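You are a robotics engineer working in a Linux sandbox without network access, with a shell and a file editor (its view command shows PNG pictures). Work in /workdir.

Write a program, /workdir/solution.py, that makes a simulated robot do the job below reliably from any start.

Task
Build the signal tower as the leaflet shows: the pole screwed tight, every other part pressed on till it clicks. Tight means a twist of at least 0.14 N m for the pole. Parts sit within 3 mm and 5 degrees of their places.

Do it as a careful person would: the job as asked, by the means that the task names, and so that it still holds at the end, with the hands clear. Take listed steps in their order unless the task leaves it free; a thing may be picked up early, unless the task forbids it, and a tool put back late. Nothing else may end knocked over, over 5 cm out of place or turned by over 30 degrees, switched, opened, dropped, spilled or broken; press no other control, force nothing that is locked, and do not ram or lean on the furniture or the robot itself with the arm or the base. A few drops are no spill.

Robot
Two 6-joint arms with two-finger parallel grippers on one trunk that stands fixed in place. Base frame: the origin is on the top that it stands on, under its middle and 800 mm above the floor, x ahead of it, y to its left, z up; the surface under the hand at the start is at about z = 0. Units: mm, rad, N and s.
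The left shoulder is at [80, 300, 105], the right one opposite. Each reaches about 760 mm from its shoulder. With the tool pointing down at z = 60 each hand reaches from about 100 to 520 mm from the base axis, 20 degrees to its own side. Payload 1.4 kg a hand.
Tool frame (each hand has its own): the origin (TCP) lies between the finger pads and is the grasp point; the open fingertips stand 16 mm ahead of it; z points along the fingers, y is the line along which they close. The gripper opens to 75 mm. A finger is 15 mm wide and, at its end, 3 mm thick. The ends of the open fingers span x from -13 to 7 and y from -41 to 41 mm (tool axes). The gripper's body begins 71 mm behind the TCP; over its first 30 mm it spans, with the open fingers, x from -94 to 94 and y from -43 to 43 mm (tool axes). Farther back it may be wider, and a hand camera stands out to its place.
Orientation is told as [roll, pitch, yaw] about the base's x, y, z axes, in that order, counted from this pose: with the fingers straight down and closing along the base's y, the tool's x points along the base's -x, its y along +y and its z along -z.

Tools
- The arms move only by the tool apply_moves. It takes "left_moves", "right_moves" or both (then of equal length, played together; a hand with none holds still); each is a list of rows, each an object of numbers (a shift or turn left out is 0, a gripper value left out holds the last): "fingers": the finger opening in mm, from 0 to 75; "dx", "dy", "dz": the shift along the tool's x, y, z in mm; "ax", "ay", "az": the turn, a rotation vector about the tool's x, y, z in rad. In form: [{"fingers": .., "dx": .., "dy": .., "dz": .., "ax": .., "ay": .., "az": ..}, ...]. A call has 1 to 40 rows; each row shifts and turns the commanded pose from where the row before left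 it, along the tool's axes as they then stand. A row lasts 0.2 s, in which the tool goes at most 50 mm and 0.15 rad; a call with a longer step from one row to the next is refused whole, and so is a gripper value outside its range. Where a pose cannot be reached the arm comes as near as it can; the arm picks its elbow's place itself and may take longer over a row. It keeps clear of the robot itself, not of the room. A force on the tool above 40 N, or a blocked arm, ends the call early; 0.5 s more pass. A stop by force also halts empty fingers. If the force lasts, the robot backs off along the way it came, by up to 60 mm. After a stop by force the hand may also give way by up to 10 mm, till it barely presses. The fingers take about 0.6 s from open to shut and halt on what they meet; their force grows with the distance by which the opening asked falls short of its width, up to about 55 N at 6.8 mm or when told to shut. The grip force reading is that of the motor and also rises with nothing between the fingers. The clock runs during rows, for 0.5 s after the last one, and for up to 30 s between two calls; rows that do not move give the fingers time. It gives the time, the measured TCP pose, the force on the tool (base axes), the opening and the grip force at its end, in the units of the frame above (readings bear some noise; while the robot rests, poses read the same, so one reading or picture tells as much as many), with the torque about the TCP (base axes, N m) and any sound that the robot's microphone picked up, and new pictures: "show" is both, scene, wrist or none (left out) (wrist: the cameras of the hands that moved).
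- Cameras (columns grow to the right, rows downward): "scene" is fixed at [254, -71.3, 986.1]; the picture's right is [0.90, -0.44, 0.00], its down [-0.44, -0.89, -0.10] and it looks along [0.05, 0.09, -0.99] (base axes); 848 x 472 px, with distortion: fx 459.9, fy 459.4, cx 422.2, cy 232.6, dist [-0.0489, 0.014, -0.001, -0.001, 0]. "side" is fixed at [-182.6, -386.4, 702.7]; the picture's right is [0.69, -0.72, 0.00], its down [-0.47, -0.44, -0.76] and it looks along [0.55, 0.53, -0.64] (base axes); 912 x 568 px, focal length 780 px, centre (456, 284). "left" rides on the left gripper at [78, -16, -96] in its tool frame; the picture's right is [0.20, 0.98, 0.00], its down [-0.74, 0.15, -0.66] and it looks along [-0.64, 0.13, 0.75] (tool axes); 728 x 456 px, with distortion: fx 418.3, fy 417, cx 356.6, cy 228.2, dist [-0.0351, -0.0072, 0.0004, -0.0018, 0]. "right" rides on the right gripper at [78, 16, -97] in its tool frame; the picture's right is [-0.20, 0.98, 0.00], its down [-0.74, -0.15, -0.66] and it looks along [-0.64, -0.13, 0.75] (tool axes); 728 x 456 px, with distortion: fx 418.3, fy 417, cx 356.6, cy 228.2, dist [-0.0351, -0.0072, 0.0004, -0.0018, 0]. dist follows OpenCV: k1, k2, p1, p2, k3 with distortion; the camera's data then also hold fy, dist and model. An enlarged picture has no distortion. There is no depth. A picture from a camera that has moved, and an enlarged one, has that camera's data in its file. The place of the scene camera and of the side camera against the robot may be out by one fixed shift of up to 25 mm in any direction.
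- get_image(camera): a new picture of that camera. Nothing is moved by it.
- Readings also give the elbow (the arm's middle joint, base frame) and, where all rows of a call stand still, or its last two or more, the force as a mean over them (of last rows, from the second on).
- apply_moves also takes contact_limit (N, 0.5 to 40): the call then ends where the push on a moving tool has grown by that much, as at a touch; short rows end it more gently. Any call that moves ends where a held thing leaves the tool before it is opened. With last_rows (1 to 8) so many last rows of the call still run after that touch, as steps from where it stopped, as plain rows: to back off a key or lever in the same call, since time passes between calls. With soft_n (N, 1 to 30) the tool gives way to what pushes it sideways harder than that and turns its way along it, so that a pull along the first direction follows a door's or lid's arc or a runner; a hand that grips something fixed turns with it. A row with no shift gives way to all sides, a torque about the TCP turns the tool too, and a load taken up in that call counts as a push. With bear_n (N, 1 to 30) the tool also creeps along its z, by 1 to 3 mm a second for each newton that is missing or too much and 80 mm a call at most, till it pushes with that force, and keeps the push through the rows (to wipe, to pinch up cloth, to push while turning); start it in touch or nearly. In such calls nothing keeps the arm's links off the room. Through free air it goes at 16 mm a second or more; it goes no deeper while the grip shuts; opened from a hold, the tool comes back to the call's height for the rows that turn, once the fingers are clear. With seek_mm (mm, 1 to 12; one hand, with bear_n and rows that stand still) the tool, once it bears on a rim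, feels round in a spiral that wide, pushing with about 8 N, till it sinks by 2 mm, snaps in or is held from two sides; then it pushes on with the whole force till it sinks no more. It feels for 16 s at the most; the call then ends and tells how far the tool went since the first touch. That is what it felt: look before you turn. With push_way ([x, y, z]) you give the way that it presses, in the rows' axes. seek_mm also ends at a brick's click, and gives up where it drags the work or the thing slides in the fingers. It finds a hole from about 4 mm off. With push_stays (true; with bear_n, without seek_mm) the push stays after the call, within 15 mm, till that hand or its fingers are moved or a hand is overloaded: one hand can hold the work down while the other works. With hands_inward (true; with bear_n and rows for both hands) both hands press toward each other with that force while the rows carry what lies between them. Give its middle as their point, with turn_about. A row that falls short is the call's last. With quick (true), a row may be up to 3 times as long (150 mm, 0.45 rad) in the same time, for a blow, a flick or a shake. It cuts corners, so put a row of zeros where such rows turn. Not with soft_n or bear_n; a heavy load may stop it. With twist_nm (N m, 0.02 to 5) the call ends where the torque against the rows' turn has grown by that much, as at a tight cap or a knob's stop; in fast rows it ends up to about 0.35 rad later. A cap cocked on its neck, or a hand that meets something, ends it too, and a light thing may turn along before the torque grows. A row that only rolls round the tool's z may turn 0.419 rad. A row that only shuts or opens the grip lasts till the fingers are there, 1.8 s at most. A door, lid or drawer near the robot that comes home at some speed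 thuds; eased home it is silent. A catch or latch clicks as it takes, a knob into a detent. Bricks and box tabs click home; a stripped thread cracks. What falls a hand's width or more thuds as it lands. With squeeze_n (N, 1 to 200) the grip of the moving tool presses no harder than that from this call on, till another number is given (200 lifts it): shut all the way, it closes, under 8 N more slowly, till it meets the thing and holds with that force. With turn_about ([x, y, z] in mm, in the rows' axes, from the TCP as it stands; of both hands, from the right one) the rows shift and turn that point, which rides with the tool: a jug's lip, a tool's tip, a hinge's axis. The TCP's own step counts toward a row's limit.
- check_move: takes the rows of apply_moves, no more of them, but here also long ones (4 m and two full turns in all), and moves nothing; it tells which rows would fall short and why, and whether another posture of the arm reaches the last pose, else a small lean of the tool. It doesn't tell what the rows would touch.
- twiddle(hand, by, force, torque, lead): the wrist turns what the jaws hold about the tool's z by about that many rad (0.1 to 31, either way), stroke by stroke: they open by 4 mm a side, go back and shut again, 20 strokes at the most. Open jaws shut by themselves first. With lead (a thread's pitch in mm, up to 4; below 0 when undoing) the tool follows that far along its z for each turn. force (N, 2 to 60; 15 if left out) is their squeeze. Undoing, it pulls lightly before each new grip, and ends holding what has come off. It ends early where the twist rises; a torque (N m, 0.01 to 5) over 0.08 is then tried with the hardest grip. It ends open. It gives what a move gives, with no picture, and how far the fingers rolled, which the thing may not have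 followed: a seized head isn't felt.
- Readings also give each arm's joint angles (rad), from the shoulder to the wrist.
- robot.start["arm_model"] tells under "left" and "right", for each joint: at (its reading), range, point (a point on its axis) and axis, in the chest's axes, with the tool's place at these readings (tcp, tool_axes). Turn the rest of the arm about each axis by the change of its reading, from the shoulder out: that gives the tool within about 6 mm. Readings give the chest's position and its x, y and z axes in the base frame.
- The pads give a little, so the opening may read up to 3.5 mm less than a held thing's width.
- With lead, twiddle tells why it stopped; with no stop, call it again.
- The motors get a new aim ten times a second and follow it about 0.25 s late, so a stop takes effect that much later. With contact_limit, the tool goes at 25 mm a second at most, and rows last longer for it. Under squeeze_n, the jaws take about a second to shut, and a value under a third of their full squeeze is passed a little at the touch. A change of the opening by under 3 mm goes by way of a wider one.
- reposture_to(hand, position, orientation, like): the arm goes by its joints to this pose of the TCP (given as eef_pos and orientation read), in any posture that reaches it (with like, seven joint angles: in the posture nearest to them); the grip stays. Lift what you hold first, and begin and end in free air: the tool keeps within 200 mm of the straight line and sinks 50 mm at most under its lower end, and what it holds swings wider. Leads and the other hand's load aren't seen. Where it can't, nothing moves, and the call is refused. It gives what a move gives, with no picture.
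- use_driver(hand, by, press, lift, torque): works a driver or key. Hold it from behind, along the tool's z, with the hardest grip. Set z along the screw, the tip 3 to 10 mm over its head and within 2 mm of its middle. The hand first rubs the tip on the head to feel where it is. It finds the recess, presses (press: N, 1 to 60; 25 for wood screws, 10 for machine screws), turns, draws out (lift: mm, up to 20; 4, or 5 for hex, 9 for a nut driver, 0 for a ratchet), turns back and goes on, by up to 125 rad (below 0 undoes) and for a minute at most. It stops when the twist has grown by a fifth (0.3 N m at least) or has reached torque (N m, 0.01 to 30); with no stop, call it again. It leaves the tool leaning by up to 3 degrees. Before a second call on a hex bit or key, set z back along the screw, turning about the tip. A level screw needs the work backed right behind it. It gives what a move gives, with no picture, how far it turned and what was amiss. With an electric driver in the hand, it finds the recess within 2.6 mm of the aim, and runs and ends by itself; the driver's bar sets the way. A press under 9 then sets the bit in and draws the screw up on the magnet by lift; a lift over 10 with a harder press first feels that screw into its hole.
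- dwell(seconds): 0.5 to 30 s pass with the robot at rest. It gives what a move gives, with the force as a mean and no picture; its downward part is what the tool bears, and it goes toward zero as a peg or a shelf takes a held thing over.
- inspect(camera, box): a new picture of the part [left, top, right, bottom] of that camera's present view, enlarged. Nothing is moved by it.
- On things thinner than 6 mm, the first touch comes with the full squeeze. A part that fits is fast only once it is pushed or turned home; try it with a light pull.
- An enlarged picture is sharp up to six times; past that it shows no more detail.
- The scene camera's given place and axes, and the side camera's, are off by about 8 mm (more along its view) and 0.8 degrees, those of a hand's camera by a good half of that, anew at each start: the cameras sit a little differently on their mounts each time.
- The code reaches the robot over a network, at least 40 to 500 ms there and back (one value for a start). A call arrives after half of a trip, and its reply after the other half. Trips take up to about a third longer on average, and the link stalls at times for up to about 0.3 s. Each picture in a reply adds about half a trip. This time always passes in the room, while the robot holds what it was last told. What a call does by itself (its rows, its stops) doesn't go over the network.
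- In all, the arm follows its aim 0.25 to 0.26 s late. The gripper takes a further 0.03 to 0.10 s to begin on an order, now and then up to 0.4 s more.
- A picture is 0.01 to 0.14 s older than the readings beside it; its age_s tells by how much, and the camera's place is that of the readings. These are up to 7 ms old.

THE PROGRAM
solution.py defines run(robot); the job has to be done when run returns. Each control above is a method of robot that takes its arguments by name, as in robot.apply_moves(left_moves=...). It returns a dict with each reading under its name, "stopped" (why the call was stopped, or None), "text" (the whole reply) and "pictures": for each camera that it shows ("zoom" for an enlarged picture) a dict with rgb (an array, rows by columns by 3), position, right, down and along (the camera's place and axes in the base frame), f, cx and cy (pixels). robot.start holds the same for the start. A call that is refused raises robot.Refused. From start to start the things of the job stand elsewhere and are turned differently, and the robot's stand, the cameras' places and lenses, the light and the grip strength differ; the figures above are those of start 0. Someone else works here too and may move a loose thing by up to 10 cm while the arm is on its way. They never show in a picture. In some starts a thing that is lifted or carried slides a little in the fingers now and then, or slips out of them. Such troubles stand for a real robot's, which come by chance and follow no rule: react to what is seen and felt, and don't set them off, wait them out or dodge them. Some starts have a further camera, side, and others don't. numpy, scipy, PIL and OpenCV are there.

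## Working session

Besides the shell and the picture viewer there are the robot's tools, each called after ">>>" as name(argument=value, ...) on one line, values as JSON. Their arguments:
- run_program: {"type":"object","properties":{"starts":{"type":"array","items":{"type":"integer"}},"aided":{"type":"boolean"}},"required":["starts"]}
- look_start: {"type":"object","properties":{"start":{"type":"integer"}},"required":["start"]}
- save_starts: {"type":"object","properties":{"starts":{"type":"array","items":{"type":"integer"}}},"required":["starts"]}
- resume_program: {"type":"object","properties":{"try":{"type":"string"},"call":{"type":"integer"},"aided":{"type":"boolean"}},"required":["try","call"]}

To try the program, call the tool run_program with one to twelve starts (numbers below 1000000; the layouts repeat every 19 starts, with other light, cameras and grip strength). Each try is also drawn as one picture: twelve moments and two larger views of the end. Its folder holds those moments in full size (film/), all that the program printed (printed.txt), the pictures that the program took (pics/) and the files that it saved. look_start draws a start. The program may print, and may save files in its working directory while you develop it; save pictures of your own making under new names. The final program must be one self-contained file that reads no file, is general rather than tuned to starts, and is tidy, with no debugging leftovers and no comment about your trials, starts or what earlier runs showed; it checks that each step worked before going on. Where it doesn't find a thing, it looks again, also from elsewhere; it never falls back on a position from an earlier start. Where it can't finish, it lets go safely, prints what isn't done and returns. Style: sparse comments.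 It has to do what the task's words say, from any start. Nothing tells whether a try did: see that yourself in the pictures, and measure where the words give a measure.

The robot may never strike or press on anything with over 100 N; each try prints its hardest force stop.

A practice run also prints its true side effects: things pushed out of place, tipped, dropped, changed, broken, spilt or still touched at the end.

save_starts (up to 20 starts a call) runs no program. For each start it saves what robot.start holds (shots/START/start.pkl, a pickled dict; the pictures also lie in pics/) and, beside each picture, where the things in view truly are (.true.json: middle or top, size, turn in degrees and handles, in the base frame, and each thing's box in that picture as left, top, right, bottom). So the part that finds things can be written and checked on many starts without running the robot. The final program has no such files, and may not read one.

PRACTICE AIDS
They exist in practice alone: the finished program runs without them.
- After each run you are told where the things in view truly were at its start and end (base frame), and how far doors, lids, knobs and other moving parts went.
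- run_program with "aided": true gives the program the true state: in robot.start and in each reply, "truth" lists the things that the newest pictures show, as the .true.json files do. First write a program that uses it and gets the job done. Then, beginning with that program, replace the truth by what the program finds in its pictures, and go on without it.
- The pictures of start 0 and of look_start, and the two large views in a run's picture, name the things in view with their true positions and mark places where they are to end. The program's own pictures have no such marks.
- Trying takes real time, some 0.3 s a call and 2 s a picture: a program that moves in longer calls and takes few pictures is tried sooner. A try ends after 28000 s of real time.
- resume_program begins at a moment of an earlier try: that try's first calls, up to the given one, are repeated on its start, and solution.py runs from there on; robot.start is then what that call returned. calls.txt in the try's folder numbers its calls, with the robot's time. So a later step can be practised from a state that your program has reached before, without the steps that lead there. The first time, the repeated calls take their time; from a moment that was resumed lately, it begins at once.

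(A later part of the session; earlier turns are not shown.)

```bash
cd /workdir && cat src/g_build.py
```

```text
# ---------------------------------------------------------------- the job

POLE_UNSCREWED, TIGHT_TWIST = 5.3, .2
PRESSES = (5, 9, 13, 18)
# By how much a held part's place on the tower lies nearer to the hand's camera, and higher, than it looks.
SIGHT_BIAS = {POLE: (1.4, 0), TERMINAL: (1.9, 1.3), LAMP: (.2, 0), LENS: (1.2, 0), COVER: (1.2, -1.5)}
HOPS = np.vstack([np.zeros(3), 2.7 * heading(np.radians([0, 180, 60, 240, 120, 300])), 5 * heading(np.arange(10) * 1.9), np.zeros(3)])


class Builder:
    def __init__(self, robot):
        self.robot = robot
        self.arms = [Arm(robot, "left"), Arm(robot, "right")]
        self.world = World(self.arms)
        self.on_tower, self.upset, self.turned, self.mountings = False, False, 0., 0
        self.setbacks, self.tried_grasps, self.tried_sights = 0, [], []

    def go(self, arm, q, fingers=None):
        """To a posture through free air, with the other arm out of the way."""
        self.make_way(arm)
        arm.play(route(self.world, arm, q), fingers)
        arm.synchronise()

    def make_way(self, for_arm=None):
        """Parks the other arm, or both; the higher one goes first."""
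        for arm in sorted(self.arms, key=lambda arm: -arm.pose()[0][2]):
            if arm is not for_arm and not arm.is_parked():
                arm.play(route(self.world, arm, arm.parked + arm.offsets))
                arm.synchronise()

    def survey(self):
        self.make_way()
        self.world.update(top_view(self.robot), [part for part in STACK if part not in self.world.built])
        if BASE not in self.world.leads:
            raise Setback("the foot is not in sight")

    # ------------------------------------------------------------ calibration

    def calibrate(self):
        """Both hands look at the foot from many sides; that shows how their true poses differ from the read ones."""
        world = self.world
        self.survey()
        before = world.leads[BASE][1].p
        sightings, tips = zip(*map(self.tour, self.arms))
        foot, miss = calibrate(self.arms, sum(sightings, []), tips)
        self.survey()
        if miss > 7 or length(world.leads[BASE][1].p - before) > 4:
            for arm in self.arms:
                arm.adjust(0 * ARM_SPREAD)
            raise Setback("the foot was moved")
        world.foot = foot
        world.register(before, foot)

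    def tour(self, arm, count=7):
        """Gives an arm's sightings of the foot, and where its camera sees the fingertips."""
        foot = Pose(self.world.foot, UP)
        postures, sights = viewpoints(self.world, arm, foot.at(10), (250, 310, 380))
        postures = postures[sights[:, 2] < -.5]
        if len(postures) < 2 * count:
            raise Setback("the foot can't be looked at")
        spread = postures * [3, 2, 2, 1.5, 1.3, .7]
        chosen = [self.setbacks * 7 % len(spread) if self.setbacks else length(spread - spread.mean(0)).argmin()]
        while len(chosen) < count + 4:
            chosen.append(length(spread[:, None] - spread[chosen]).min(1).argmax())
        sightings, views = [], []
        while chosen and len(sightings) < count:
            self.go(arm, postures[chosen.pop(abs(postures[chosen[:count - len(sightings)]] - arm.q).max(1).argmin())], 75)
            views.append(arm.look())
            score, pose = refind(views[-1], BASE, foot, 85, (-20, -10, 0, 10, 20), reach=4)
            if score > .4:
                view = arm.look(pose.at(10), 72)
                screws = find_screws(view, fit(view, FOOT, pose))
                sightings += [(arm, arm.read, *screws)] if screws else []
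        if len(sightings) < count - 2:
            raise Setback("the foot is not where it was")
        return sightings, find_tips(views, *arm.mount, 75.)

    # ------------------------------------------------------------ finding and taking a part

    def look_around_tower(self, arm, at=None, half=None, without=None):
        """A picture in which the parts of the tower, all but one, are known to hide what is behind them."""
        view = arm.look(at, half)
        view.blockers += [solid(part.shape, self.world.seat(part)) for part in self.world.built[1:] if part is not without]
        return view

    def inspect(self, part, guess):
        """Looks at a part closely, from up to three sides. Gives its pose, or None if it isn't there."""
        shape, views, poses = part.shape, [], []
        for _ in range(3):
            middle, options = guess.at(shape.height / 2), []
            for arm in self.arms:
                q, sight = viewpoints(self.world, arm, middle, (190, 230, 290), part)
                cost = (2 * abs(sight[:, 2] + .78) + 4 * ramp(abs(sight @ guess.axis), .3 if guess.tilt > 60 else .78, 1)
                        + length(arm.pose(q)[0] - middle) / 100 + .3 * length(q[:, 4:]) + .5 * length(q - arm.q)
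                        + sum(5 * ramp(sight @ other, .75, 1) for other in self.tried_sights[-4:]))
                options += [(c, arm, posture) for c, posture in zip(cost, q)]
            if not options:
                return None
            _, arm, q = min(options, key=lambda option: option[0])
            self.go(arm, q, 75)
            view = self.look_around_tower(arm, middle, shape.radius + 40, part)
            views.append(view)
            self.tried_sights.append(unit(middle - view.t))
            poses += search_close(view, part, guess)
            ranked = sorted(((score + .03 * pose.axis[2], pose) for score, pose in (compare(views, part, p) for p in poses)), key=lambda r: -r[0])
            best, guess = ranked[0]
            rival = max([score for score, pose in ranked if degrees_between(pose.axis, guess.axis) > 12], default=0)
            if best < .35:
                return None
            if best > .78 - .08 * len(views) and best - rival > .07 and abs(self.tried_sights[-1] @ guess.axis) < .9:
                break
        return guess if best > .45 else None

    def sweep(self, part):
        """Looks over the table with the hands' cameras, first where the tower hides it from above."""
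        world, half = self.world, part.shape.height / 2
        spots = [world.foot + [20, 90, 0], world.foot + [20, -90, 0], *np.transpose(grid((400., 220.), (500, 280, 60, -160, -380), [0]))]
        for spot in spots:
            options = [(sight[2] + .1 * length(q - arm.q), arm, q) for arm in self.arms
                       for q, sight in zip(*viewpoints(world, arm, spot, (300, 380)))]
            if options:
                _, arm, q = min(options, key=lambda option: option[0])
                self.go(arm, q, 75)
                for score, guess in search_all(self.look_around_tower(arm), part, thorough=True)[:1]:
                    pose = score > .35 and world.gap(guess.at(half), part) > -10 and self.inspect(part, guess)
                    if pose:
                        return pose

    def locate(self, part):
        world, half = self.world, part.shape.height / 2
        if self.on_tower:
            self.on_tower = False
            pose = self.inspect(part, Pose(world.seat(part).at(4), UP))
            if pose:
                return pose
        _, lead = world.leads.get(part, (0, None))
        pose = lead and self.inspect(part, Pose(world.real(lead.p), lead.axis))
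        if pose:
            world.register(lead.at(half), pose.at(half))
            return pose
        world.leads.pop(part, None)
        world.misses.append((part, lead.at(half) if lead else np.zeros(3)))
        pose = sum(missed is part for missed, _ in world.misses) % 3 == 0 and self.sweep(part)
        if not pose:
            raise Setback("it is not in sight")
        return pose

    def can_grasp(self, arm, part, q):
        """Asks the robot about a grasp, with some play toward the arm's base, and about the lift after it."""
        p, R = arm.pose(q)
        before, *others = arm.joints(p + np.array([-BACK_OFF * R[:, 2], 0 * p, 5 * unit(arm.chain.base - p), 30 * UP]), R)
        self.make_way(arm)
        arm.grip = wide(part)
        return arm.allows(route(self.world, arm, before) + [q for q in others if arm.room(q) > 0])

    def approach(self, arm, part, pose, q):
        """Stops short of a grasp and gives the part's pose as seen from there."""
        shape, (p, R) = part.shape, arm.pose(q)
        self.go(arm, arm.joints(p - BACK_OFF * R[:, 2], R), wide(part))
        view = arm.look(pose.at(shape.height / 2), shape.height / 2 + shape.radius + 8)
        score, found = refind(view, part, pose, 10, prior=pose, spread=(4, 4, 2), tilt_spread=2.)
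        if score < .68:
            other_score, other = refind(view, part, pose, 16, (-8, 0, 8), tip=True, prior=pose, spread=(8, 8, 8), tilt_spread=10.)
            if other_score > score + .03:
                score, found = other_score, other
        if score < .45 or likeness(view, part, found) < .3:
            raise Setback("it is no longer there")
        return found

    def pick(self, arm, part, found, hold, R):
        shape = part.shape
        p = found.p - R @ hold.p
        arm.glide(p - 25 * R[:, 2], R, 3., step=12.)
        if arm.glide(p, R, 2.) > 3.5:
            raise Setback("the fingers met something")
        arm.fingers(0, squeeze_n=200)
        arm.fingers(0)
        if not arm.grips(shape):
            raise Setback("the grasp missed")
        arm.held = part, found.within(*arm.pose())
        self.world.leads.pop(part, None)
        arm.glide(p + 30 * UP, R)
        self.check_hold(arm)

    def check_hold(self, arm):
        """Measures how the part sits in the fingers now."""
        (part, hold), (p, R), opening = arm.held, arm.pose(), arm.opening
        shape, half = part.shape, part.shape.height / 2
        if not arm.grips(shape):
            raise Setback("it slipped out")
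        view = arm.look(p + R @ hold.at(half), half + shape.radius + 12)
        view.t, view.R, view.blockers = (view.t - p) @ R, R.T @ view.R, [lambda X: in_fingers(X, opening, 1.)]
        arm.held = part, find_hold(view, part, hold)

    def let_go(self, arm, opening):
        arm.fingers(opening)
        arm.held = None
        self.back_off(arm)

    def back_off(self, arm):
        """Up with a load, else back along the fingers; failing that, any other way between them."""
        p, R = arm.pose()
        ways = R @ np.array([[0, 0, -1], [0, 0, -.5], [-.5, 0, -.6], [.5, 0, -.6]]).T
        for shift in [40 * UP] * bool(arm.held) + [*BACK_OFF * ways.T, 40 * UP]:
            way = arm.line(p + shift, R, 12.)
            if arm.room(way).min() > -.01 and arm.allows(way):
                return arm.glide(p + shift, R, step=12.)

    def put_down(self, arm, poses):
        part, hold = arm.held
        cost, q, pose = min(((*best_grasps(self.world, arm, part, pose, hold), pose) for pose in poses), key=lambda o: o[0][0])
        if cost[0] > HOPELESS:
            raise Setback("there is no place to put it down")
        p, R = arm.pose(q[0])
        self.go(arm, arm.joints(p + 30 * UP, R))
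        arm.glide(p - UP, R, step=4.)
        self.let_go(arm, wide(part))
        return pose

    def fetch(self, part):
        """Takes a part so that it can go on the tower, if need be by putting it down the right way round first."""
        self.survey()
        pose, self.mountings = self.locate(part), 0
        for _ in range(10):
            arm, hold, q, staging = plan_grasp(self.world, self.arms, part, pose, self.tried_grasps)
            self.tried_grasps.append(q)
            if not self.can_grasp(arm, part, q):
                continue
            planned, pose = pose, self.approach(arm, part, pose, q)
            if degrees_between(planned.axis, pose.axis) > 6:
                self.tried_grasps.pop()
                continue
            self.pick(arm, part, pose, hold, turn_between(planned.axis, pose.axis) @ arm.pose(q)[1])
            self.tried_grasps.pop()
            if staging is None:
                return arm
            self.tried_sights = []
            pose = self.inspect(part, self.put_down(arm, [staging]))
            if pose is None:
                raise Setback("it rolled away")
        raise Setback("it can't be turned the right way round")

    # ------------------------------------------------------------ putting a part on

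    def sight_tower(self, arm, p, R):
        """From near a tool pose: measures where the tower stands, by its topmost wide part. Gives how far off that was."""
        world = self.world
        anchor = [part for part in world.built if part.shape.radius > 20][-1]
        seat, above = world.seat(anchor), world.tower()[world.built.index(anchor) + 1:]

        def blockers(q):
            held = [(arm.held[0].shape, arm.held[1].out_of(*arm.pose(q)))] if arm.held else []
            return [solid(*thing, 2.) for thing in above + held]

        def share_seen(q):
            eye = arm.eye(q)
            eye.blockers += blockers(q)
            return eye.share_seen(anchor.shape, seat)

        along, across, up, tip = grid((0, -30, 30, -60, 60, -90, 90), (0, -40, 40), (0, 20), (0, -.25, .25, -.5, .5))
        shifts = np.c_[along, across, up] @ [unit(np.cross(R[:, 1], UP)), R[:, 1], UP]
        postures, costs = arm.joints(p + shifts, R @ about(1, tip)), length(shifts) / 250 + abs(tip)
        fine = arm.room(postures) > .02
        fine[fine] = np.min(clearance(world, arm, postures[fine], arm.opening if arm.held else arm.grip), (0, 2)) > 3
        best = -np.inf, postures[0]
        for n in np.flatnonzero(fine)[costs[fine].argsort()]:
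            if .7 - costs[n] > best[0]:
                best = max(best, (min(share_seen(postures[n]), .7) - costs[n], postures[n]), key=lambda option: option[0])
        self.go(arm, best[1])
        if arm.held:
            self.check_hold(arm)
        view = arm.look(seat.at(anchor.shape.height / 2), anchor.shape.radius + 25)
        view.blockers += blockers(arm.q)
        score, pose = refind(view, anchor, seat, 20, prior=seat, spread=(15, 15, 1.5), tilt_spread=.5)
        if score < .45:
            raise Setback("the tower is not where it was")
        off = pose.at(anchor.shape.height / 2) - seat.at(anchor.shape.height / 2)
        world.foot = world.foot + off * [1, 1, 0]
        return off

    def mount(self, arm):
        """Sets the held part on the tower and presses until it clicks; the pole is only set on its stud."""
        world, (part, hold) = self.world, arm.held
        cost, q = mounting_costs(world, arm, part, hold, 5.)
        self.on_tower, self.mountings = True, self.mountings + 1
        if cost[0] > HOPELESS / 2:
            raise Setback("it sits badly in the fingers")
        (p, R), rise = arm.pose(q[0]), rise_over_tower(world, part)
        off = self.sight_tower(arm, p + (rise + 20) * UP, R)
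        hold, rest, (nearer, higher) = arm.held[1], POLE_UNSCREWED * (part.shape is POLE), SIGHT_BIAS[part.shape]
        R = turn_between(R @ hold.axis, UP) @ R
        p = world.seat(part).at(rest + off[2] / 2 + higher) - R @ hold.p + nearer * heading(bearing(R @ arm.mount[0]))
        arm.latched = False
        arm.glide(p + (rise - rest + 12) * UP, R, 3., step=12.)
        try:
            self.feel_home(arm, part, p, R, rise_over_tower(world, part, LAMP) - rest)
        except Setback:
            if not arm.latched:
                raise
        world.built.append(part)
        arm.play([arm.q])
        self.let_go(arm, wide(part))
        if not (self.stands(arm, part, rest) and (arm.latched or part.shape is POLE)):
            world.built.pop()
            raise Setback("it came off again")
        self.on_tower, self.turned = False, 0.

    def feel_home(self, arm, part, p, R, entry):
        """Lowers the part to the tool pose p, R. Where it lands on a rim, which is entry mm higher, it hops to a spot nearby."""
        for hop in HOPS @ about(2, bearing(np.cross(R[:, 1], UP))).T:
            arm.glide(p + hop + (entry + 4) * UP, R)
            arm.glide(p + hop, R, step=4.)
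            for force in PRESSES:
                if arm.latched:
                    return
                here = arm.pose()[0]
                arm.play([arm.loaded(arm.joints(np.r_[here[:2], p[2]], R), self.world.seat(part).p, -force * UP)], step=12.)
                height = arm.pose()[0][2] - p[2]
                if arm.latched or (part.shape is POLE and abs(height) < entry / 2):
                    return
                if not -6 < height < entry + 7:
                    raise Setback("it stops at a wrong height")
                if force == PRESSES[0]:
                    hardest = np.interp(height - entry / 2, [0, 2], [PRESSES[-1], 0]) * (part.shape is not POLE)
                if force >= hardest:
                    break
        raise Setback("it doesn't go in")

    def stands(self, arm, part, rest):
        """Whether a part that was just let go is seen on the tower."""
        half, seat = part.shape.height / 2, Pose(self.world.seat(part).at(rest), UP)
        view = arm.look(seat.at(half), half + part.shape.radius + 5)
        if refind(view, part, seat, 4, prior=seat, spread=(3, 3, 3), tilt_spread=1.5)[0] > .5:
            return True
        pose = self.inspect(part, seat)
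        return pose is not None and length(pose.at(half) - seat.at(half)) < 12 and pose.tilt < 10

    def stroke(self, arm, way, at):
        """Goes round the pole from way[at] to the first posture, grips, and turns. Gives where it ended, and the twists."""
        arm.play(way[at::-1])
        arm.synchronise()
        arm.glide(*arm.pose(way[0]), 2.)
        arm.fingers(0, squeeze_n=34 if self.turned < 4 * 360 else 50)
        arm.fingers(0)
        if not arm.grips(POLE):
            raise Setback("the fingers missed the pole")
        pressing, twists = [arm.loaded(q, self.world.seat(STACK[0]).p, -4 * UP) for q in way], []
        for at in range(2, len(way), 2):
            arm.play(pressing[at - 1:at + 1])
            twists.append(arm.reply[arm.name + "_moment"][2])
            if tight(twists):
                break
        arm.play([arm.q])
        arm.fingers(wide(STACK[0]))
        return at, twists

    def screw(self):
        """Turns the pole stroke by stroke. The squeeze is such that the fingers slip before the thread could strip."""
        world, pole = self.world, STACK[0]
        if self.setbacks:
            self.survey()
        arm, p, R = plan_strokes(world, self.arms, Pose(world.seat(pole).at(POLE_UNSCREWED / 2), UP))
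        at = middle = len(p) // 2
        arm.grip = wide(pole)
        p = p + self.sight_tower(arm, p[at] - BACK_OFF * R[at, :, 2], R[at]) * [1, 1, 0]
        arm.glide(p[at] - BACK_OFF * R[at, :, 2], R[at], step=12.)
        arm.glide(p[at], R[at], 2.)
        way, twists, limit = arm.joints(p, R), [], self.turned + 5 * 360
        while not tight(twists) and self.turned < limit:
            at, twists = self.stroke(arm, way, at)
            self.turned += at * STROKE_STEP
        crossed = self.turned < 1.5 * 360
        while crossed and self.turned > -90:
            back, _ = self.stroke(arm, way[::-1], len(way) - 1 - at)
            at, self.turned = len(way) - 1 - back, self.turned - back * STROKE_STEP
        arm.play(way[np.linspace(at, middle, abs(at - middle) + 1).round().astype(int)])
        self.back_off(arm)
        if crossed or not tight(twists):
            raise Setback("the thread has not caught")

    # ------------------------------------------------------------ the whole job

    def recover(self):
        """After a setback: opens hands that hold nothing, and brings the arms into free air."""
        for arm in self.arms:
            if arm.held:
                arm.fingers(0)
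                if arm.held[0] in self.world.built or not arm.grips(arm.held[0].shape):
                    arm.held = None
            if not arm.is_parked():
                if not arm.held:
                    arm.fingers(min(75, max(arm.grip, arm.opening + 15)))
                self.back_off(arm)

    def empty_hands(self):
        for arm in self.arms:
            if arm.held:
                self.put_down(arm, stagings(self.world, arm.held[0]))
                self.on_tower = False

    def add(self, part):
        """A part that is still in hand gets a second try; after that it is put down and taken anew."""
        if part not in self.world.built:
            if self.mountings != 1:
                self.empty_hands()
            self.mount(next((arm for arm in self.arms if arm.held), None) or self.fetch(part))

    def stand_clear(self):
        self.empty_hands()
        self.make_way()

    def persist(self, name, step, tries):
        self.tried_grasps, self.tried_sights = [], []
        for self.setbacks in range(tries):
            try:
                if self.upset:
                    self.upset = False
                    self.recover()
                step()
                return True
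            except (Setback, self.robot.Refused) as setback:
                print(f"{name}: {setback}")
                self.upset = True
        return False

    def build(self):
        steps = [("finding the foot", self.calibrate, 4)]
        steps += [(f"putting on the {part.name}", lambda part=part: self.add(part), 10) for part in STACK]
        steps.insert(2, ("screwing the pole tight", self.screw, 4))
        while steps and self.persist(*steps[0]):
            steps.pop(0)
        self.persist("standing clear", self.stand_clear, 3)
        print("Not done: " + ", ".join(name for name, _, _ in steps) if steps else "The tower is built.")


def tight(twists):
    """The twist readings bear the joints' friction, so it takes several high ones in a row."""
    high = [twist > TIGHT_TWIST for twist in twists[-3:]]
    return high == [True] * 3 or (high[-2:] == [True] * 2 and twists[-1] > 1.35 * TIGHT_TWIST)


def run(robot):
    Builder(robot).build()
```

```bash
cd /workdir && cat src/f_plan.py
```

```text
# ---------------------------------------------------------------- paths and grasps

# Balls that fill a finger (x, z, radius) and the rest of the left hand (x, y, z, radius), in the tool's frame.
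FINGER_BALLS = np.array([(5, 14.5, 1.5), (0, 14.5, 1.5), (-5, 14.5, 1.5), (4, 7, 3), (-3, 7, 3), (-10, 7, 3),
                         (3, -2, 4.5), (-6, -2, 4.5), (-15, -2, 4.5), (2, -14, 7), (-12, -14, 7), (-25, -14, 7),
                         (0, -28, 10), (-18, -28, 10), (-36, -28, 10), (-2, -44, 14), (-28, -44, 14), (-54, -44, 14),
                         (-8, -60, 14), (-45, -60, 14), (-80, -60, 14)])
HAND_BALLS = np.array([(-44, 15, -98, 32), (-44, -15, -98, 32), (-5, 0, -98, 30), (-70, 0, -92, 26), (-44, 0, -135, 35),
                       (35, -5, -120, 14), (60, -10, -118, 14), (88, -16, -107, 22)])
# Where a part's axis may cross the pads (x, z, cost), and at which of its heights.
PAD_POINTS = np.array([(0, 5, 0), (0, 10, .8), (-2, 11.5, 1.5), (2, 11.5, 1.5)])
GRIP_HEIGHTS = {POLE: (28, 38, 16), TERMINAL: (17, 22), LAMP: (21, 24), LENS: (23, 29), COVER: (10.5, 12.5)}
BACK_OFF, HOPELESS, STROKE_STEP = 55., 60., 7.5


def clearance(world, arm, q, opening, without=None):
    """For postures q: the gaps of the hand's, the load's and the links' balls to obstacles, and to the table.

    The robot keeps clear of itself by its readings, so that is checked too; those gaps are well known and count double.
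    """
    x, z, r = FINGER_BALLS.T
    balls = [np.c_[x, side * (opening / 2 + r), z, r] for side in (1, -1)] + [HAND_BALLS * [1, arm.side, 1, 1]]
    if arm.held and arm.held[0] is not without:
        shape, hold = arm.held[0].shape, arm.held[1]
        balls += [[(*hold.at(h), shape.radius * 1.15) for h in shape.height * np.array([.3, .7])]]
    balls, gaps = np.vstack(balls), []
    for shoulder, elbow, wrist, cross, p, R in (arm.nominal.links(q - arm.offsets), arm.chain.links(q)):
        hand = p[..., None, :] + balls[:, :3] @ np.swapaxes(R, -1, -2)
        links = np.stack([cross, wrist, *(elbow + k * (wrist - elbow) for k in (0, .25, .5, .75)), (shoulder + elbow) / 2], -2)
        X, radii = np.concatenate([hand, links], -2), np.r_[balls[:, 3], [45] * links.shape[-2]]
        d, upper = hand - shoulder[..., None, :], unit(elbow - shoulder)[..., None, :]
        own = np.minimum(length(d - upper * np.clip((d * upper).sum(-1, keepdims=True), 0, Chain.UPPER)) - 32,
                         length(d + 12 * heading(q[..., :1]) + 8 * UP) - np.where(balls[:, 0] > 50, 51, 58))
        gap = cylinder(X, *world.parked[-arm.side])
        gap[..., :len(balls)] = np.minimum(gap[..., :len(balls)], own)
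        gaps.append(2 * (gap - radii))
    return np.min(gaps + [world.gap(X, without) - radii], 0), X[..., 2] - radii


def shifted(arm, q, shift):
    """The posture with the TCP shifted, and the tool leaning outward no more than it must; None if there is none."""
    p, R = arm.pose(q)
    options = arm.joints(p + shift, rot(np.outer(np.radians(np.arange(0, 60, 3)), heading(q[0] - np.pi / 2))) @ R)
    options = options[arm.room(options) > .03]
    return options[0] if len(options) else None


def route(world, arm, goal):
    """Stations to a posture that keep off what is known, and above what may not be."""
    def detours(q):
        vias = [shifted(arm, q, up * UP - back * heading(q[0])) for up, back in zip(*grid((0, 40, 85, 140, 220), (0, 100)))]
        return np.array([q] + [via for via in vias[1:] if via is not None])

    def cost(a, b):
        path = np.linspace(a, b, 18)
        gap, low = (d.min(-1) for d in clearance(world, arm, path, max(arm.opening, arm.grip)))
        tip = np.gradient(arm.pose(path)[0], axis=0)
        way = length(tip) + 6 * length(b - a)
        return (way * (1 + (np.maximum(35 - gap, 0) / 5) ** 2 + 500 * (np.minimum(gap, low) < 2))
                + length(tip[..., :2]) * np.maximum(CLUTTER_TOP - low, 0) / 3).sum(0)

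    first, last = detours(arm.q), detours(goal)
    total = cost(first[:1], first)[:, None] + cost(first[:, None], last[None]) + cost(last, last[:1])
    i, j = np.unravel_index(total.argmin(), total.shape)
    return ([first[i]] if i else []) + ([last[j]] if j else []) + [goal]


def viewpoints(world, arm, target, distances, without=None):
    """Postures from which the hand's camera sees a point above the fingers, and their lines of sight."""
    lean, side, roll, distance = grid(np.radians(np.arange(-5, 62, 8)), np.radians(np.arange(-45, 46, 15)),
                                      np.radians(np.arange(-90, 91, 22.5)), distances)
    R = about(2, bearing(target - arm.chain.base)) @ about(1, -lean) @ about(0, side) @ about(2, roll) @ DOWN
    sight = R @ arm.mount[1] @ unit(np.array([0, -.22, 1]))
    q = arm.joints(target - distance[:, None] * sight - R @ arm.mount[0], R)
    fine = arm.room(q) > .1
    q, sight, distance = q[fine], sight[fine], distance[fine]
    gaps, heights = clearance(world, arm, q, 75.)
    ray = target - sight[:, None] * np.linspace(60, distance, 8).T[..., None]
    fine = (gaps.min(-1) > 25) & (heights.min(-1) > CLUTTER_TOP - 10) & (world.gap(ray, without).min(-1) > 12)
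    return q[fine], sight[fine]


def wide(part):
    """The opening with which the fingers come down around a part."""
    return 2 * part.shape.radius + 15


def holds_of(part):
    """The ways to hold a part, as poses in the tool's frame, and what speaks against each."""
    slant, point, height = grid(np.radians(np.arange(-150, 151, 10)), range(len(PAD_POINTS)), GRIP_HEIGHTS[part.shape])
    axis = np.c_[np.sin(slant), 0 * slant, -np.cos(slant)]
    x, z, cost = PAD_POINTS[point].T
    return Pose(np.c_[x, 0 * x, z] - height[:, None] * axis, axis), cost + abs(height - height[0]) / 12


def tool_poses(pose, holds, turns):
    """Tool poses, by hold and by turn about the part's axis, that put the held part in a pose."""
    level = unit(np.cross(pose.axis, UP + [1e-3, 0, 0]))
    outer = np.array([np.cross(level, pose.axis), level, pose.axis]).T @ about(2, turns)
    across = unit(np.cross([0, 1, 0], holds.axis))
    inner = np.stack([across, np.cross(holds.axis, across), holds.axis], -2).reshape(-1, 1, 3, 3)
    R = outer @ inner
    return pose.p - (R @ holds.p.reshape(-1, 1, 3, 1))[..., 0], R


def grasp_costs(world, arm, part, p, R, rise):
    """How awkward and how tight each tool pose is, with room to back off and to lift by rise. Also gives the postures."""
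    q = np.array([arm.joints(p + shift, R) for shift in (0, -BACK_OFF / 2 * R[..., 2], -BACK_OFF * R[..., 2], rise * UP)])
    room = arm.room(q).min(0)
    fine, cost = room > .04, np.full(room.shape, np.inf)
    gaps = np.minimum(*clearance(world, arm, q[:, fine], wide(part), part))
    finger = np.interp(FINGER_BALLS[:, 1], [-40, 7], [14, 4])
    wanted = np.r_[finger, finger, [20] * (gaps.shape[-1] - 2 * len(finger))]
    cost[fine] = (3 * (np.maximum(1 - gaps / wanted, 0) ** 2).sum(-1).max(0) + 25 * (gaps.min((0, -1)) < -1)
                  + 3 * ramp(room[fine], .2, .04) ** 2 + .15 * (q[0, fine, 4:] ** 2).sum(-1))
    return cost, q[0]


def best_grasps(world, arm, part, pose, holds, step=15., rise=30.):
    """For each hold of a part in a pose: the least cost, and the posture that has it."""
    cost, q = grasp_costs(world, arm, part, *tool_poses(pose, holds, np.radians(np.arange(0, 360, step))), rise)
    return cost.min(1), q[np.arange(len(q)), cost.argmin(1)]


def rise_over_tower(world, part, but=None):
    """How far over its seat a part is when it clears the tower's top, parts of one shape left out."""
    return max(pose.p[2] + shape.height for shape, pose in world.tower() if shape is not but) - part.seat


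def mounting_costs(world, arm, part, holds, step=15.):
    """Fingertips that reach lower than the part would land on the tower before it is home."""
    cost, q = best_grasps(world, arm, part, world.seat(part), holds, step, rise_over_tower(world, part) + 25)
    slant = np.degrees(np.arctan2(holds.axis[..., 0], -holds.axis[..., 2]))
    tips = np.minimum(*(((corner - holds.p) * holds.axis).sum(-1) for corner in ([FINGER_EDGE, 0, 16], [FINGER_X[-1], 0, 16])))
    return cost + ((slant + 20) / 45) ** 2 + 2 * ramp(tips, 4.5, 1.5) + HOPELESS * (tips < .5), q


def stagings(world, part):
    """Poses in which a part could be put down on a free bit of the table."""
    spots = np.transpose(grid(np.arange(200, 421, 20.), np.arange(-160, 261, 20.), [0.]))
    room = np.min([world.gap(spots + z * UP, part) for z in (2, 40)], 0)
    tower = length(spots - world.foot)
    merit = np.minimum(room, 70) + np.minimum(tower, 200) / 8 - length(spots - [300, 50, 0]) / 20
    poses = []
    for _ in range(2):
        spot = spots[merit.argmax()]
        merit[length(spots - spot) < 120] -= 100
        poses += [Pose(spot, UP)] + [Pose(spot + part.shape.radius * UP - part.shape.height / 2 * axis, axis)
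                                     for axis in heading(np.radians(np.arange(0, 360, 30)))]
    return poses


def plan_grasp(world, arms, part, pose, failed):
    """The best way to take a part to the tower: (arm, hold, posture, None), or with a pose to put it down in first."""
    holds, own = holds_of(part)
    picks = [best_grasps(world, arm, part, pose, holds) for arm in arms]
    picking = np.array([cost + own + sum(10 * ramp(length(q - other), .6, .2) for other in failed) for cost, q in picks])
    picking[np.isnan(picking)] = np.inf
    mounting = np.array([mounting_costs(world, arm, part, holds)[0] for arm in arms])
    plans = [(picking + mounting, None)]
    if plans[0][0].min() > 16:
        for staging in stagings(world, part):
            there = np.array([best_grasps(world, arm, part, staging, holds, 30. if staging.tilt < 45 else 180.)[0] for arm in arms])
            toll = 8 + 8 * (part.shape is (LAMP if staging.tilt < 45 else COVER))
            plans.append((picking + there + toll + min((there + own + mounting).min(), 40), staging))
    cost, staging = min(plans, key=lambda plan: plan[0].min())
    if cost.min() > 2 * HOPELESS:
        raise Setback("no hand can get at it")
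    a, h = np.unravel_index(cost.argmin(), cost.shape)
    return arms[a], Pose(holds.p[h], holds.axis[h]), picks[a][1][h], staging


def plan_strokes(world, arms, pole):
    """The arm, and its tool poses from the start to the end of the longest clockwise stroke around the pole."""
    slant = np.radians(np.arange(-40, 41, 10))
    axis = np.c_[np.sin(slant), 0 * slant, -np.cos(slant)]
    p, R = tool_poses(pole, Pose([0, 0, 5] - 34 * axis, axis), -np.radians(np.arange(0, 720, STROKE_STEP)))
    strokes = []
    for arm in arms:
        cost, q = grasp_costs(world, arm, STACK[0], p, R, 0.)
        steady = (np.maximum(cost[:, 1:], cost[:, :-1]) < 5) & (abs(np.diff(q, axis=1)).max(-1) < .3)
        for h, row in enumerate(steady):
            for run, in ndimage.find_objects(ndimage.label(row)[0]):
                span = slice(run.start, min(run.stop, run.start + 28) + 1)
                strokes.append((span.stop - span.start - 12 * abs(slant[h]), arm, p[h, span], R[h, span]))
    if not strokes:
        raise Setback("no hand has room to turn the pole")
    return max(strokes, key=lambda stroke: stroke[0])[1:]
```

```bash
cd /workdir && cat src/d_arm.py src/e_world.py
```

```text
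# ---------------------------------------------------------------- arms

# How far an arm may differ from its data: joint offsets, base shift, the camera's shift and turn, and its focal length.
ARM_SPREAD = np.array([.01, .005, .008, .035, .04, .035, 1.5, 1.5, 1.5, 3, 3, 7, .005, .005, .005, .004])


class Arm:
    """An arm with its calibration. Poses and joint angles are the true ones, unless they are called read."""
    FRICTION = np.array([.005, .010, .012, .009, .006, .006])
    STIFFNESS = np.array([80., 80, 80, 10, 10, 10])

    def __init__(self, robot, name):
        self.robot, self.name = robot, name
        start = robot.start
        self.side = 1 if name == "left" else -1
        points = np.array(start["arm_model"][name]["point"]) + start["chest position"]
        self.nominal = Chain(np.array([*points[0, :2], points[1, 2]]))
        self.parked = np.array([self.side * 1.55, -.25, 1.75, .9, 0, 0])
        self.take(start)
        self.aim, self.grip, self.held, self.latched = self.read.copy(), 75., None, False
        self.plain = start["pictures"][name]
        p, R = self.nominal.pose(self.read)
        t, C = camera_pose(self.plain)
        self.mount = (t - p) @ R, R.T @ C
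        self.lever = self.nominal.jacobian(self.read, p)[:3]
        self.adjust(np.zeros(len(ARM_SPREAD)))

    def adjust(self, errors):
        """Takes on a calibration. The readings tend to be true at the start pose, so the base moves against the offsets."""
        self.offsets, shift, self.mount_error, stretch = np.split(errors, [6, 9, 15])
        self.chain = Chain(self.nominal.base + shift - .8 * self.lever @ self.offsets)
        self.zoom = 1 + stretch[0]

    def take(self, reply):
        R = Rotation.from_euler("xyz", reply[self.name + "_orientation"]).as_matrix() @ DOWN
        self.read = self.nominal.joints(np.array(reply[self.name + "_eef_pos"]), R)
        self.opening = reply[self.name + "_opening"]
        self.reply = reply
        for sound in re.findall("snap|click|pop", "".join(re.findall("heard:.*", reply["text"]))):
            self.latched = sound != "pop"

    @property
    def q(self):
        return self.read + self.offsets

    def pose(self, q=None):
        return self.chain.pose(self.q if q is None else q)

    def joints(self, p, R):
        return self.chain.joints(p, R)

    def is_parked(self):
        return abs(self.read - self.parked).max() < .1

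    def room(self, q):
        """The distance to the nearest joint limit; negative where q can't be had."""
        both = np.stack([q, q - self.offsets])
        return np.nan_to_num(np.minimum(both - Chain.LOW, Chain.HIGH - both).min((0, -1)), nan=-1)

    def grips(self, shape):
        return -5 < self.opening - 2 * shape.radius < 2.5

    def camera(self, q):
        p, R = self.pose(q)
        C = R @ self.mount[1]
        return p + R @ self.mount[0] + C @ self.mount_error[:3], C @ rot(self.mount_error[3:])

    def eye(self, q, picture=None):
        """The hand's camera in a posture, with a picture if there is one."""
        (p, R), opening = self.pose(q), self.opening
        fingers = [lambda X: in_fingers((X - p) @ R, opening, 1.5)]
        eye = View(picture, *self.camera(q), fingers) if picture else Eye(self.plain, *self.camera(q), fingers)
        eye.f = eye.f * self.zoom
        return eye

    def look(self, at=None, half=None):
        """A picture of the hand's camera; with at, enlarged to about half mm around that point."""
        if at is None:
            return self.eye(self.q, self.robot.get_image(camera=self.name)["pictures"][self.name])
        eye = self.eye(self.q)
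        reach = eye.size * np.clip(half * eye.scale(at) / eye.size[1], .09, .49)
        u = np.clip(eye.project(at), reach, eye.size - reach)
        box = np.r_[u - reach, u + reach].round().tolist()
        return self.eye(self.q, self.robot.inspect(camera=self.name, box=box)["pictures"]["zoom"])

    def between(self, a, b, step):
        """Postures from a (left out) to b, no more than a row apart."""
        p, R = self.nominal.pose(np.linspace(a, b, 9))
        rows = max(length(np.diff(p, axis=0)).max() / step, length(rotvec(R[:-1].transpose(0, 2, 1) @ R[1:])).max() / .135)
        return list(np.linspace(a, b, int(8 * rows) + 2)[1:])

    def rows(self, aims):
        p, R = self.nominal.pose(aims)
        steps = np.c_[np.einsum("nij,ni->nj", R[:-1], np.diff(p, axis=0)), rotvec(R[:-1].transpose(0, 2, 1) @ R[1:])]
        rows = [dict(zip(("dx", "dy", "dz", "ax", "ay", "az"), row.tolist())) for row in steps]
        rows[0]["fingers"] = float(self.grip)
        return {self.name + "_moves": rows}

    def aims(self, stations, step):
        """What to tell the arm, row by row, for it to pass through these postures."""
        if np.isnan(stations).any():
            raise Setback("a pose is out of reach")
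        path = [self.aim]
        for q in stations:
            path += self.between(path[-1], np.clip(q - self.offsets, Chain.LOW + .004, Chain.HIGH - .004), step)

    def allows(self, stations):
        """Whether the robot, which keeps clear of itself, would go through these postures."""
        if np.isnan(stations).any():
            return False
        path = self.aims(stations, 40.)
        path = path[np.linspace(0, len(path) - 1, min(len(path), 41)).round().astype(int)]
        return "fall short" not in self.robot.check_move(**self.rows(path))["text"]

    def play(self, stations, fingers=None, step=40., **options):
        """Moves through postures, with one row for each that is near."""
        self.grip = self.grip if fingers is None else fingers
        path = self.aims([*stations, stations[-1]], step)
        for first in range(1, len(path), 40):
            aims = path[first - 1:first + 40]
            self.take(self.robot.apply_moves(**self.rows(aims), **options))
            self.aim = aims[-1]
            if self.reply["stopped"] or "out of reach" in self.reply["text"]:
                self.aim = self.read.copy()
                raise Setback(self.reply["stopped"] or "a pose is out of reach")

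    def fingers(self, opening, **options):
        self.play([self.aim + self.offsets] * 3, opening, **options)

    def synchronise(self):
        """Rows are relative, and stops lose count of them: this tells the arm its aim outright."""
        p, R = self.nominal.pose(self.aim)
        self.take(self.robot.reposture_to(hand=self.name, position=p.tolist(), like=list(self.reply[self.name + "_joint angles"]),
                                          orientation=Rotation.from_matrix(R @ DOWN).as_euler("xyz").tolist()))

    def line(self, p, R, step=6.):
        """Postures along the straight way to a pose."""
        p0, R0 = self.pose()
        s = np.linspace(0, 1, int(length(p - p0) / step) + 2)[1:, None]
        return self.joints(p0 + s * (p - p0), R0 @ rot(s * rotvec(R0.T @ R)))

    def glide(self, p, R, within=np.inf, step=6.):
        """A short, exact move: each joint is led by as much as friction holds it back. Gives the miss."""
        for _ in range(3):
            way = self.line(p, R, step)
            self.play(way + self.FRICTION * np.tanh((way - self.q) / .002))
            miss = length(p - self.pose()[0])
            if miss < within:
                break
        return miss

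    def loaded(self, q, point, force):
        """The aim with which the soft joints, held in posture q, push with a force at a point."""
        return q + force @ self.chain.jacobian(q, point)[:3] / 1000 / self.STIFFNESS


def calibrate(arms, sightings, tips):
    """Adjusts the arms so that all sightings agree on the foot. Gives the foot's place, and the worst miss.

    sightings holds (arm, read joints, the foot's middle and axes in the camera's frame), tips each arm's fingertips in it.
    """
    def feet():
        return [(t + C @ (p * [1, 1, arm.zoom]), C @ R) for arm, read, p, R in sightings for t, C in [arm.camera(read + arm.offsets)]]

    def misses(x):
        out = [x[3:]]
        for arm, tip, errors in zip(arms, tips, x[3:].reshape(len(arms), -1)):
            arm.adjust(errors * ARM_SPREAD)
            t, C = arm.mount
            out.append((t + C @ (arm.mount_error[:3] + rot(arm.mount_error[3:]) @ (tip * [1, 1, arm.zoom])) - TIP) / .6)
        for p, R in feet():
            out += [(p - [*x[:2], 0]) / 1.2, np.r_[R[:2, 2], np.sin(4 * (bearing(R[:, 0]) - x[2])) / 4] / .005]
        return np.concatenate(out)

    p, R = feet()[0]
    x = least_squares(misses, np.r_[p[:2], bearing(R[:, 0]), np.zeros(len(ARM_SPREAD) * len(arms))]).x
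    misses(x)
    foot = np.r_[x[:2], 0]
    return foot, max(length(p - foot) for p, _ in feet())


# ---------------------------------------------------------------- the table from above

AREA = np.array([[40., -380], [640, 520]])
BOARD_TOP, RACK_TOP, CLUTTER_TOP = 12., 24., 75.
LEAFLET_SIZE, LEAFLET_LEAN = np.array([420., 297]), np.radians(64)


def top_view(robot, scale=1.25):
    """Enlarged pictures of the scene camera, joined into one that looks straight down with x up and y to the left."""
    plain = robot.get_image(camera="scene")["pictures"]["scene"]
    whole = View(plain, *camera_pose(plain))
    x, y = np.meshgrid(*(np.arange(high, low, -1 / scale) for low, high in AREA.T), indexing="ij")
    X = np.dstack([x, y, 0 * x])
    u = whole.project(X)
    shown, coarse = whole.holds(u, 1), sample(whole.rgb, u)
    low, high = u[shown].min(0), u[shown].max(0)
    counts = np.ceil((high - low) / whole.size / whole.scale(X[shown].mean(0)) * scale - .15).astype(int)
    total, weight = coarse * 1e-3, np.full(x.shape + (1,), 1e-3)
    for corner in np.transpose(grid(*map(range, counts))):
        box = np.clip(low + (high - low) / counts * [corner, corner + 1] + [[-8], [8]], 0, whole.size)
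        picture = robot.inspect(camera="scene", box=box.round().ravel().tolist())["pictures"]["zoom"]
        tile = Eye(picture, *camera_pose(picture))
        u = tile.project(X)
        depth = np.clip(np.minimum(u, tile.size - 1 - u).min(-1) - 2, 0, 40) * shown
        if depth.any():
            fine = sample(picture["rgb"], u)
            gain = np.median((coarse[depth > 0] + 1.) / (fine[depth > 0] + 1.), 0)
            total, weight = total + fine * gain * depth[..., None] ** 2, weight + depth[..., None] ** 2
    cy, cx = (AREA[1] - whole.t[:2]) * scale
    picture = dict(rgb=np.clip(total / weight, 0, 255).astype(np.uint8), f=scale * whole.t[2], cx=cx, cy=cy)
    return View(picture, whole.t, np.array([[0., -1, 0], [-1, 0, 0], [0, 0, -1]]))


def leaflet_frame(yaw):
    """Axes along the leaflet's lower edge, up its face, and into it."""
    return about(2, yaw) @ about(1, np.pi / 2 - LEAFLET_LEAN) @ np.array([[0., 0, 1], [1, 0, 0], [0, 1, 0]])


def find_leaflet(view):
    """The middle of the leaflet's lower edge and its yaw: where white paper begins along three sides."""
    paper, half = view.tone.min(2), LEAFLET_SIZE[0] / 2
    rim = np.array([(s, 0, 0, 1) for s in np.linspace(-half, half, 41)]
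                   + [(side * half, up, -side, 0) for side in (1, -1) for up in range(10, 130, 12)])
    best = np.array([520., 50, 0])
    for reach, step, depth in (((110, 150, .06), (3, 6, .02), 3.5), ((4, 10, .02), (1, 2, .005), 1.5)):
        x, y, yaw = grid(*(middle + np.arange(-far, far * 1.01, by) for middle, far, by in zip(best, reach, step)))
        axes = leaflet_frame(yaw)[..., :2].transpose(0, 2, 1)
        inner, outer = (sample(paper, view.project(np.c_[x, y, 0 * x][:, None] + (rim[:, :2] + d * rim[:, 2:]) @ axes))
                        for d in (depth, -depth))
        best = np.c_[x, y, yaw][np.clip(inner - outer, -.5, 3).mean(1).argmax()]
    return np.array([*best[:2], 0]), best[2]


def find_layers(view, things):
    """(height, distance map) for the blue boards, for what is fixed on them, and for clutter."""
    def flat(image, height):
        x, y = np.meshgrid(*(np.arange(low, high) for low, high in AREA.T), indexing="ij")
        return sample(np.float32(image), view.project(np.dstack([x, y, 0 * x + height])))

    def blobs(mask, size):
        return cv2.morphologyEx(np.uint8(mask), cv2.MORPH_OPEN, np.ones((size, size)))

    free = np.ones(view.rgb.shape[:2], np.uint8)
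    for shape, pose in things:
        hull = cv2.convexHull(np.int32(view.project(view.outline(shape, pose, 3.)[0])))
        cv2.polylines(cv2.fillPoly(free, [hull], 0), [hull], True, 0, 9)
    blue = cv2.morphologyEx(blobs(flat(view.tint("blue"), BOARD_TOP) > .7, 15), cv2.MORPH_CLOSE, np.ones((45, 45)))
    boards = np.zeros_like(blue)
    for contour in cv2.findContours(blue, cv2.RETR_EXTERNAL, cv2.CHAIN_APPROX_SIMPLE)[0]:
        if cv2.contourArea(contour) > 6000:
            cv2.fillPoly(boards, [np.int32(cv2.boxPoints(cv2.minAreaRect(contour)))], 1)
    racks = blobs(cv2.erode(boards, np.ones((7, 7))) * flat(free * (view.tint("blue") < .3), RACK_TOP - 3) > .5, 6)
    sharp = view.grain * free[..., None] * view.contrast / (view.contrast + .1)
    texture = cv2.GaussianBlur(length(sharp), (0, 0), 10) - length(cv2.GaussianBlur(sharp, (0, 0), 10))
    clutter = blobs(flat(texture, BOARD_TOP) * (1 - boards) > .2, 20)
    return [(height, cv2.distanceTransform(1 - mask, cv2.DIST_L2, 5) - cv2.distanceTransform(mask, cv2.DIST_L2, 5))
            for height, mask in ((BOARD_TOP, boards), (RACK_TOP, racks), (RACK_TOP, clutter))]


def outside(*excess):
    """Signed distance to a box, from how far a point lies beyond each pair of its faces."""
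    return np.sqrt(sum(np.maximum(e, 0) ** 2 for e in excess)) + np.minimum(np.maximum.reduce(excess), 0)


def cylinder(X, pose, radius, height):
    d = X - pose.p
    h = d @ pose.axis
    return outside(np.sqrt(np.maximum(np.einsum("...i,...i", d, d) - h * h, 0)) - radius, abs(h - height / 2) - height / 2)


class World:
    """What stands on the table. The tower is kept in the base frame, all else on the scene camera's map of it."""

    def __init__(self, arms):
        self.fixtures = [(Pose(np.zeros(3), UP), 65, 900)]
        self.fixtures += [(Pose(arm.chain.base * [1, 1, 0], UP), 44, 150) for arm in arms]
        self.parked = {arm.side: (Pose(shoulder, unit(elbow - shoulder)), 60, Chain.UPPER + 60)
                       for arm in arms for shoulder, elbow, *_ in [arm.chain.links(arm.parked)]}
        self.leaflet, self.layers = (np.array([470., 50, 0]), 0.), []
        self.leads, self.misses = {}, []
        self.foot, self.built = None, [BASE]
        self.pairs, self.gain, self.shift = [], 1 + 0j, 0j

    def real(self, X):
        w = self.gain * (X[..., 0] + 1j * X[..., 1]) + self.shift
        return np.stack([w.real, w.imag, X[..., 2]], -1)

    def mapped(self, X):
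        w = (X[..., 0] + 1j * X[..., 1] - self.shift) / self.gain
        return np.stack([w.real, w.imag, X[..., 2]], -1)

    def register(self, mapped, real):
        """Ties the map to the base frame by one more point, unless the thing there has moved meanwhile."""
        a, b = complex(*mapped[:2]), complex(*real[:2])
        if self.pairs and abs(self.gain * a + self.shift - b) > 6 + .05 * min(abs(a - known) for known, _ in self.pairs):
            return
        self.pairs.append((a, b))
        da, db = (np.array(self.pairs) - np.mean(self.pairs, 0)).T
        self.gain = (db @ da.conj() + 1e4) / (da @ da.conj() + 1e4)
        self.shift = b - self.gain * a

    def seat(self, part):
        return Pose(self.foot + part.seat * UP, UP)

    def tower(self):
        return [] if self.foot is None else [(part.shape, self.seat(part)) for part in self.built]

    def loose(self, without=None):
        return [(part.shape, pose) for part, (_, pose) in self.leads.items() if part is not without and part not in self.built]

    def behind_leaflet(self, X):
        s, u, n = np.moveaxis((X - self.leaflet[0]) @ leaflet_frame(self.leaflet[1]), -1, 0)
        return outside(abs(s) - LEAFLET_SIZE[0] / 2, u - LEAFLET_SIZE[1], -n)

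    def away(self, X):
        """For each layer: its height, and how far beside it these points of the map are."""
        cell = np.clip(X[..., :2] - AREA[0], 0, AREA[1] - AREA[0] - 1).astype(int)
        return [(height, distances[cell[..., 0], cell[..., 1]]) for height, distances in self.layers]

    def update(self, view, parts):
        """Takes in a top view. Parts that no longer show where they did are looked for anew."""
        tower = [(shape, Pose(self.mapped(pose.p), UP)) for shape, pose in self.tower()]
        view.blockers = [solid(shape, pose, 3.) for shape, pose in tower[1:]]
        self.leaflet = find_leaflet(view)
        for part in [BASE, *parts]:
            score, pose = self.leads.get(part, (0, None))
            if pose is None or (likeness(view, part, pose) < score - .2 and view.share_seen(part.shape, pose) > .9) or part is BASE:
                self.leads.pop(part, None)
                self.leads.update(self.best_lead(view, part))
        if BASE in self.leads:
            foot = self.real(self.leads[BASE][1].p) * [1, 1, 0]
            if self.foot is None or length(foot - self.foot) > 10:
                self.foot = foot
        self.layers = find_layers(view, tower + [(part.shape, pose) for part, (_, pose) in self.leads.items()])

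    def best_lead(self, view, part):
        misses, half = [spot for missed, spot in self.misses if missed is part], part.shape.height / 2
        ranked = []
        for _, pose in search_all(view, part, thorough=len(misses) > 1):
            level = resting_height(part.shape, pose.axis) + (0 if part is BASE else BOARD_TOP / 2)
            middle, score = view.on_level(view.project(pose.at(half)), level), likeness(view, part, pose)
            if self.behind_leaflet(middle) > 0 and score > .15:
                doubt = .3 * sum(length(middle - spot) < 20 for spot in misses)
                ranked.append((score - doubt, Pose(middle - half * pose.axis, pose.axis)))
        if not ranked:
            return {}
        pose = max(ranked, key=lambda r: r[0])[1]
        return {part: (likeness(view, part, pose), pose)}

    def gap(self, X, without=None):
        """Distance from points to the nearest obstacle other than the table."""
        M = self.mapped(X)
        gaps = [cylinder(X, *fixture) for fixture in self.fixtures] + [self.behind_leaflet(M)]
        gaps += [cylinder(X, pose, *bulk) for shape, pose in self.tower() for bulk in shape.bulk]
        gaps += [cylinder(M - BOARD_TOP / 2 * UP, pose, *shape.bulk[0]) for shape, pose in self.loose(without)]
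        layers = [outside(away, X[..., 2] - height) for height, away in self.away(M)]
        return np.min(gaps + layers[:2] + [np.maximum(unsure, 2.5) for unsure in layers[2:]], 0)
```

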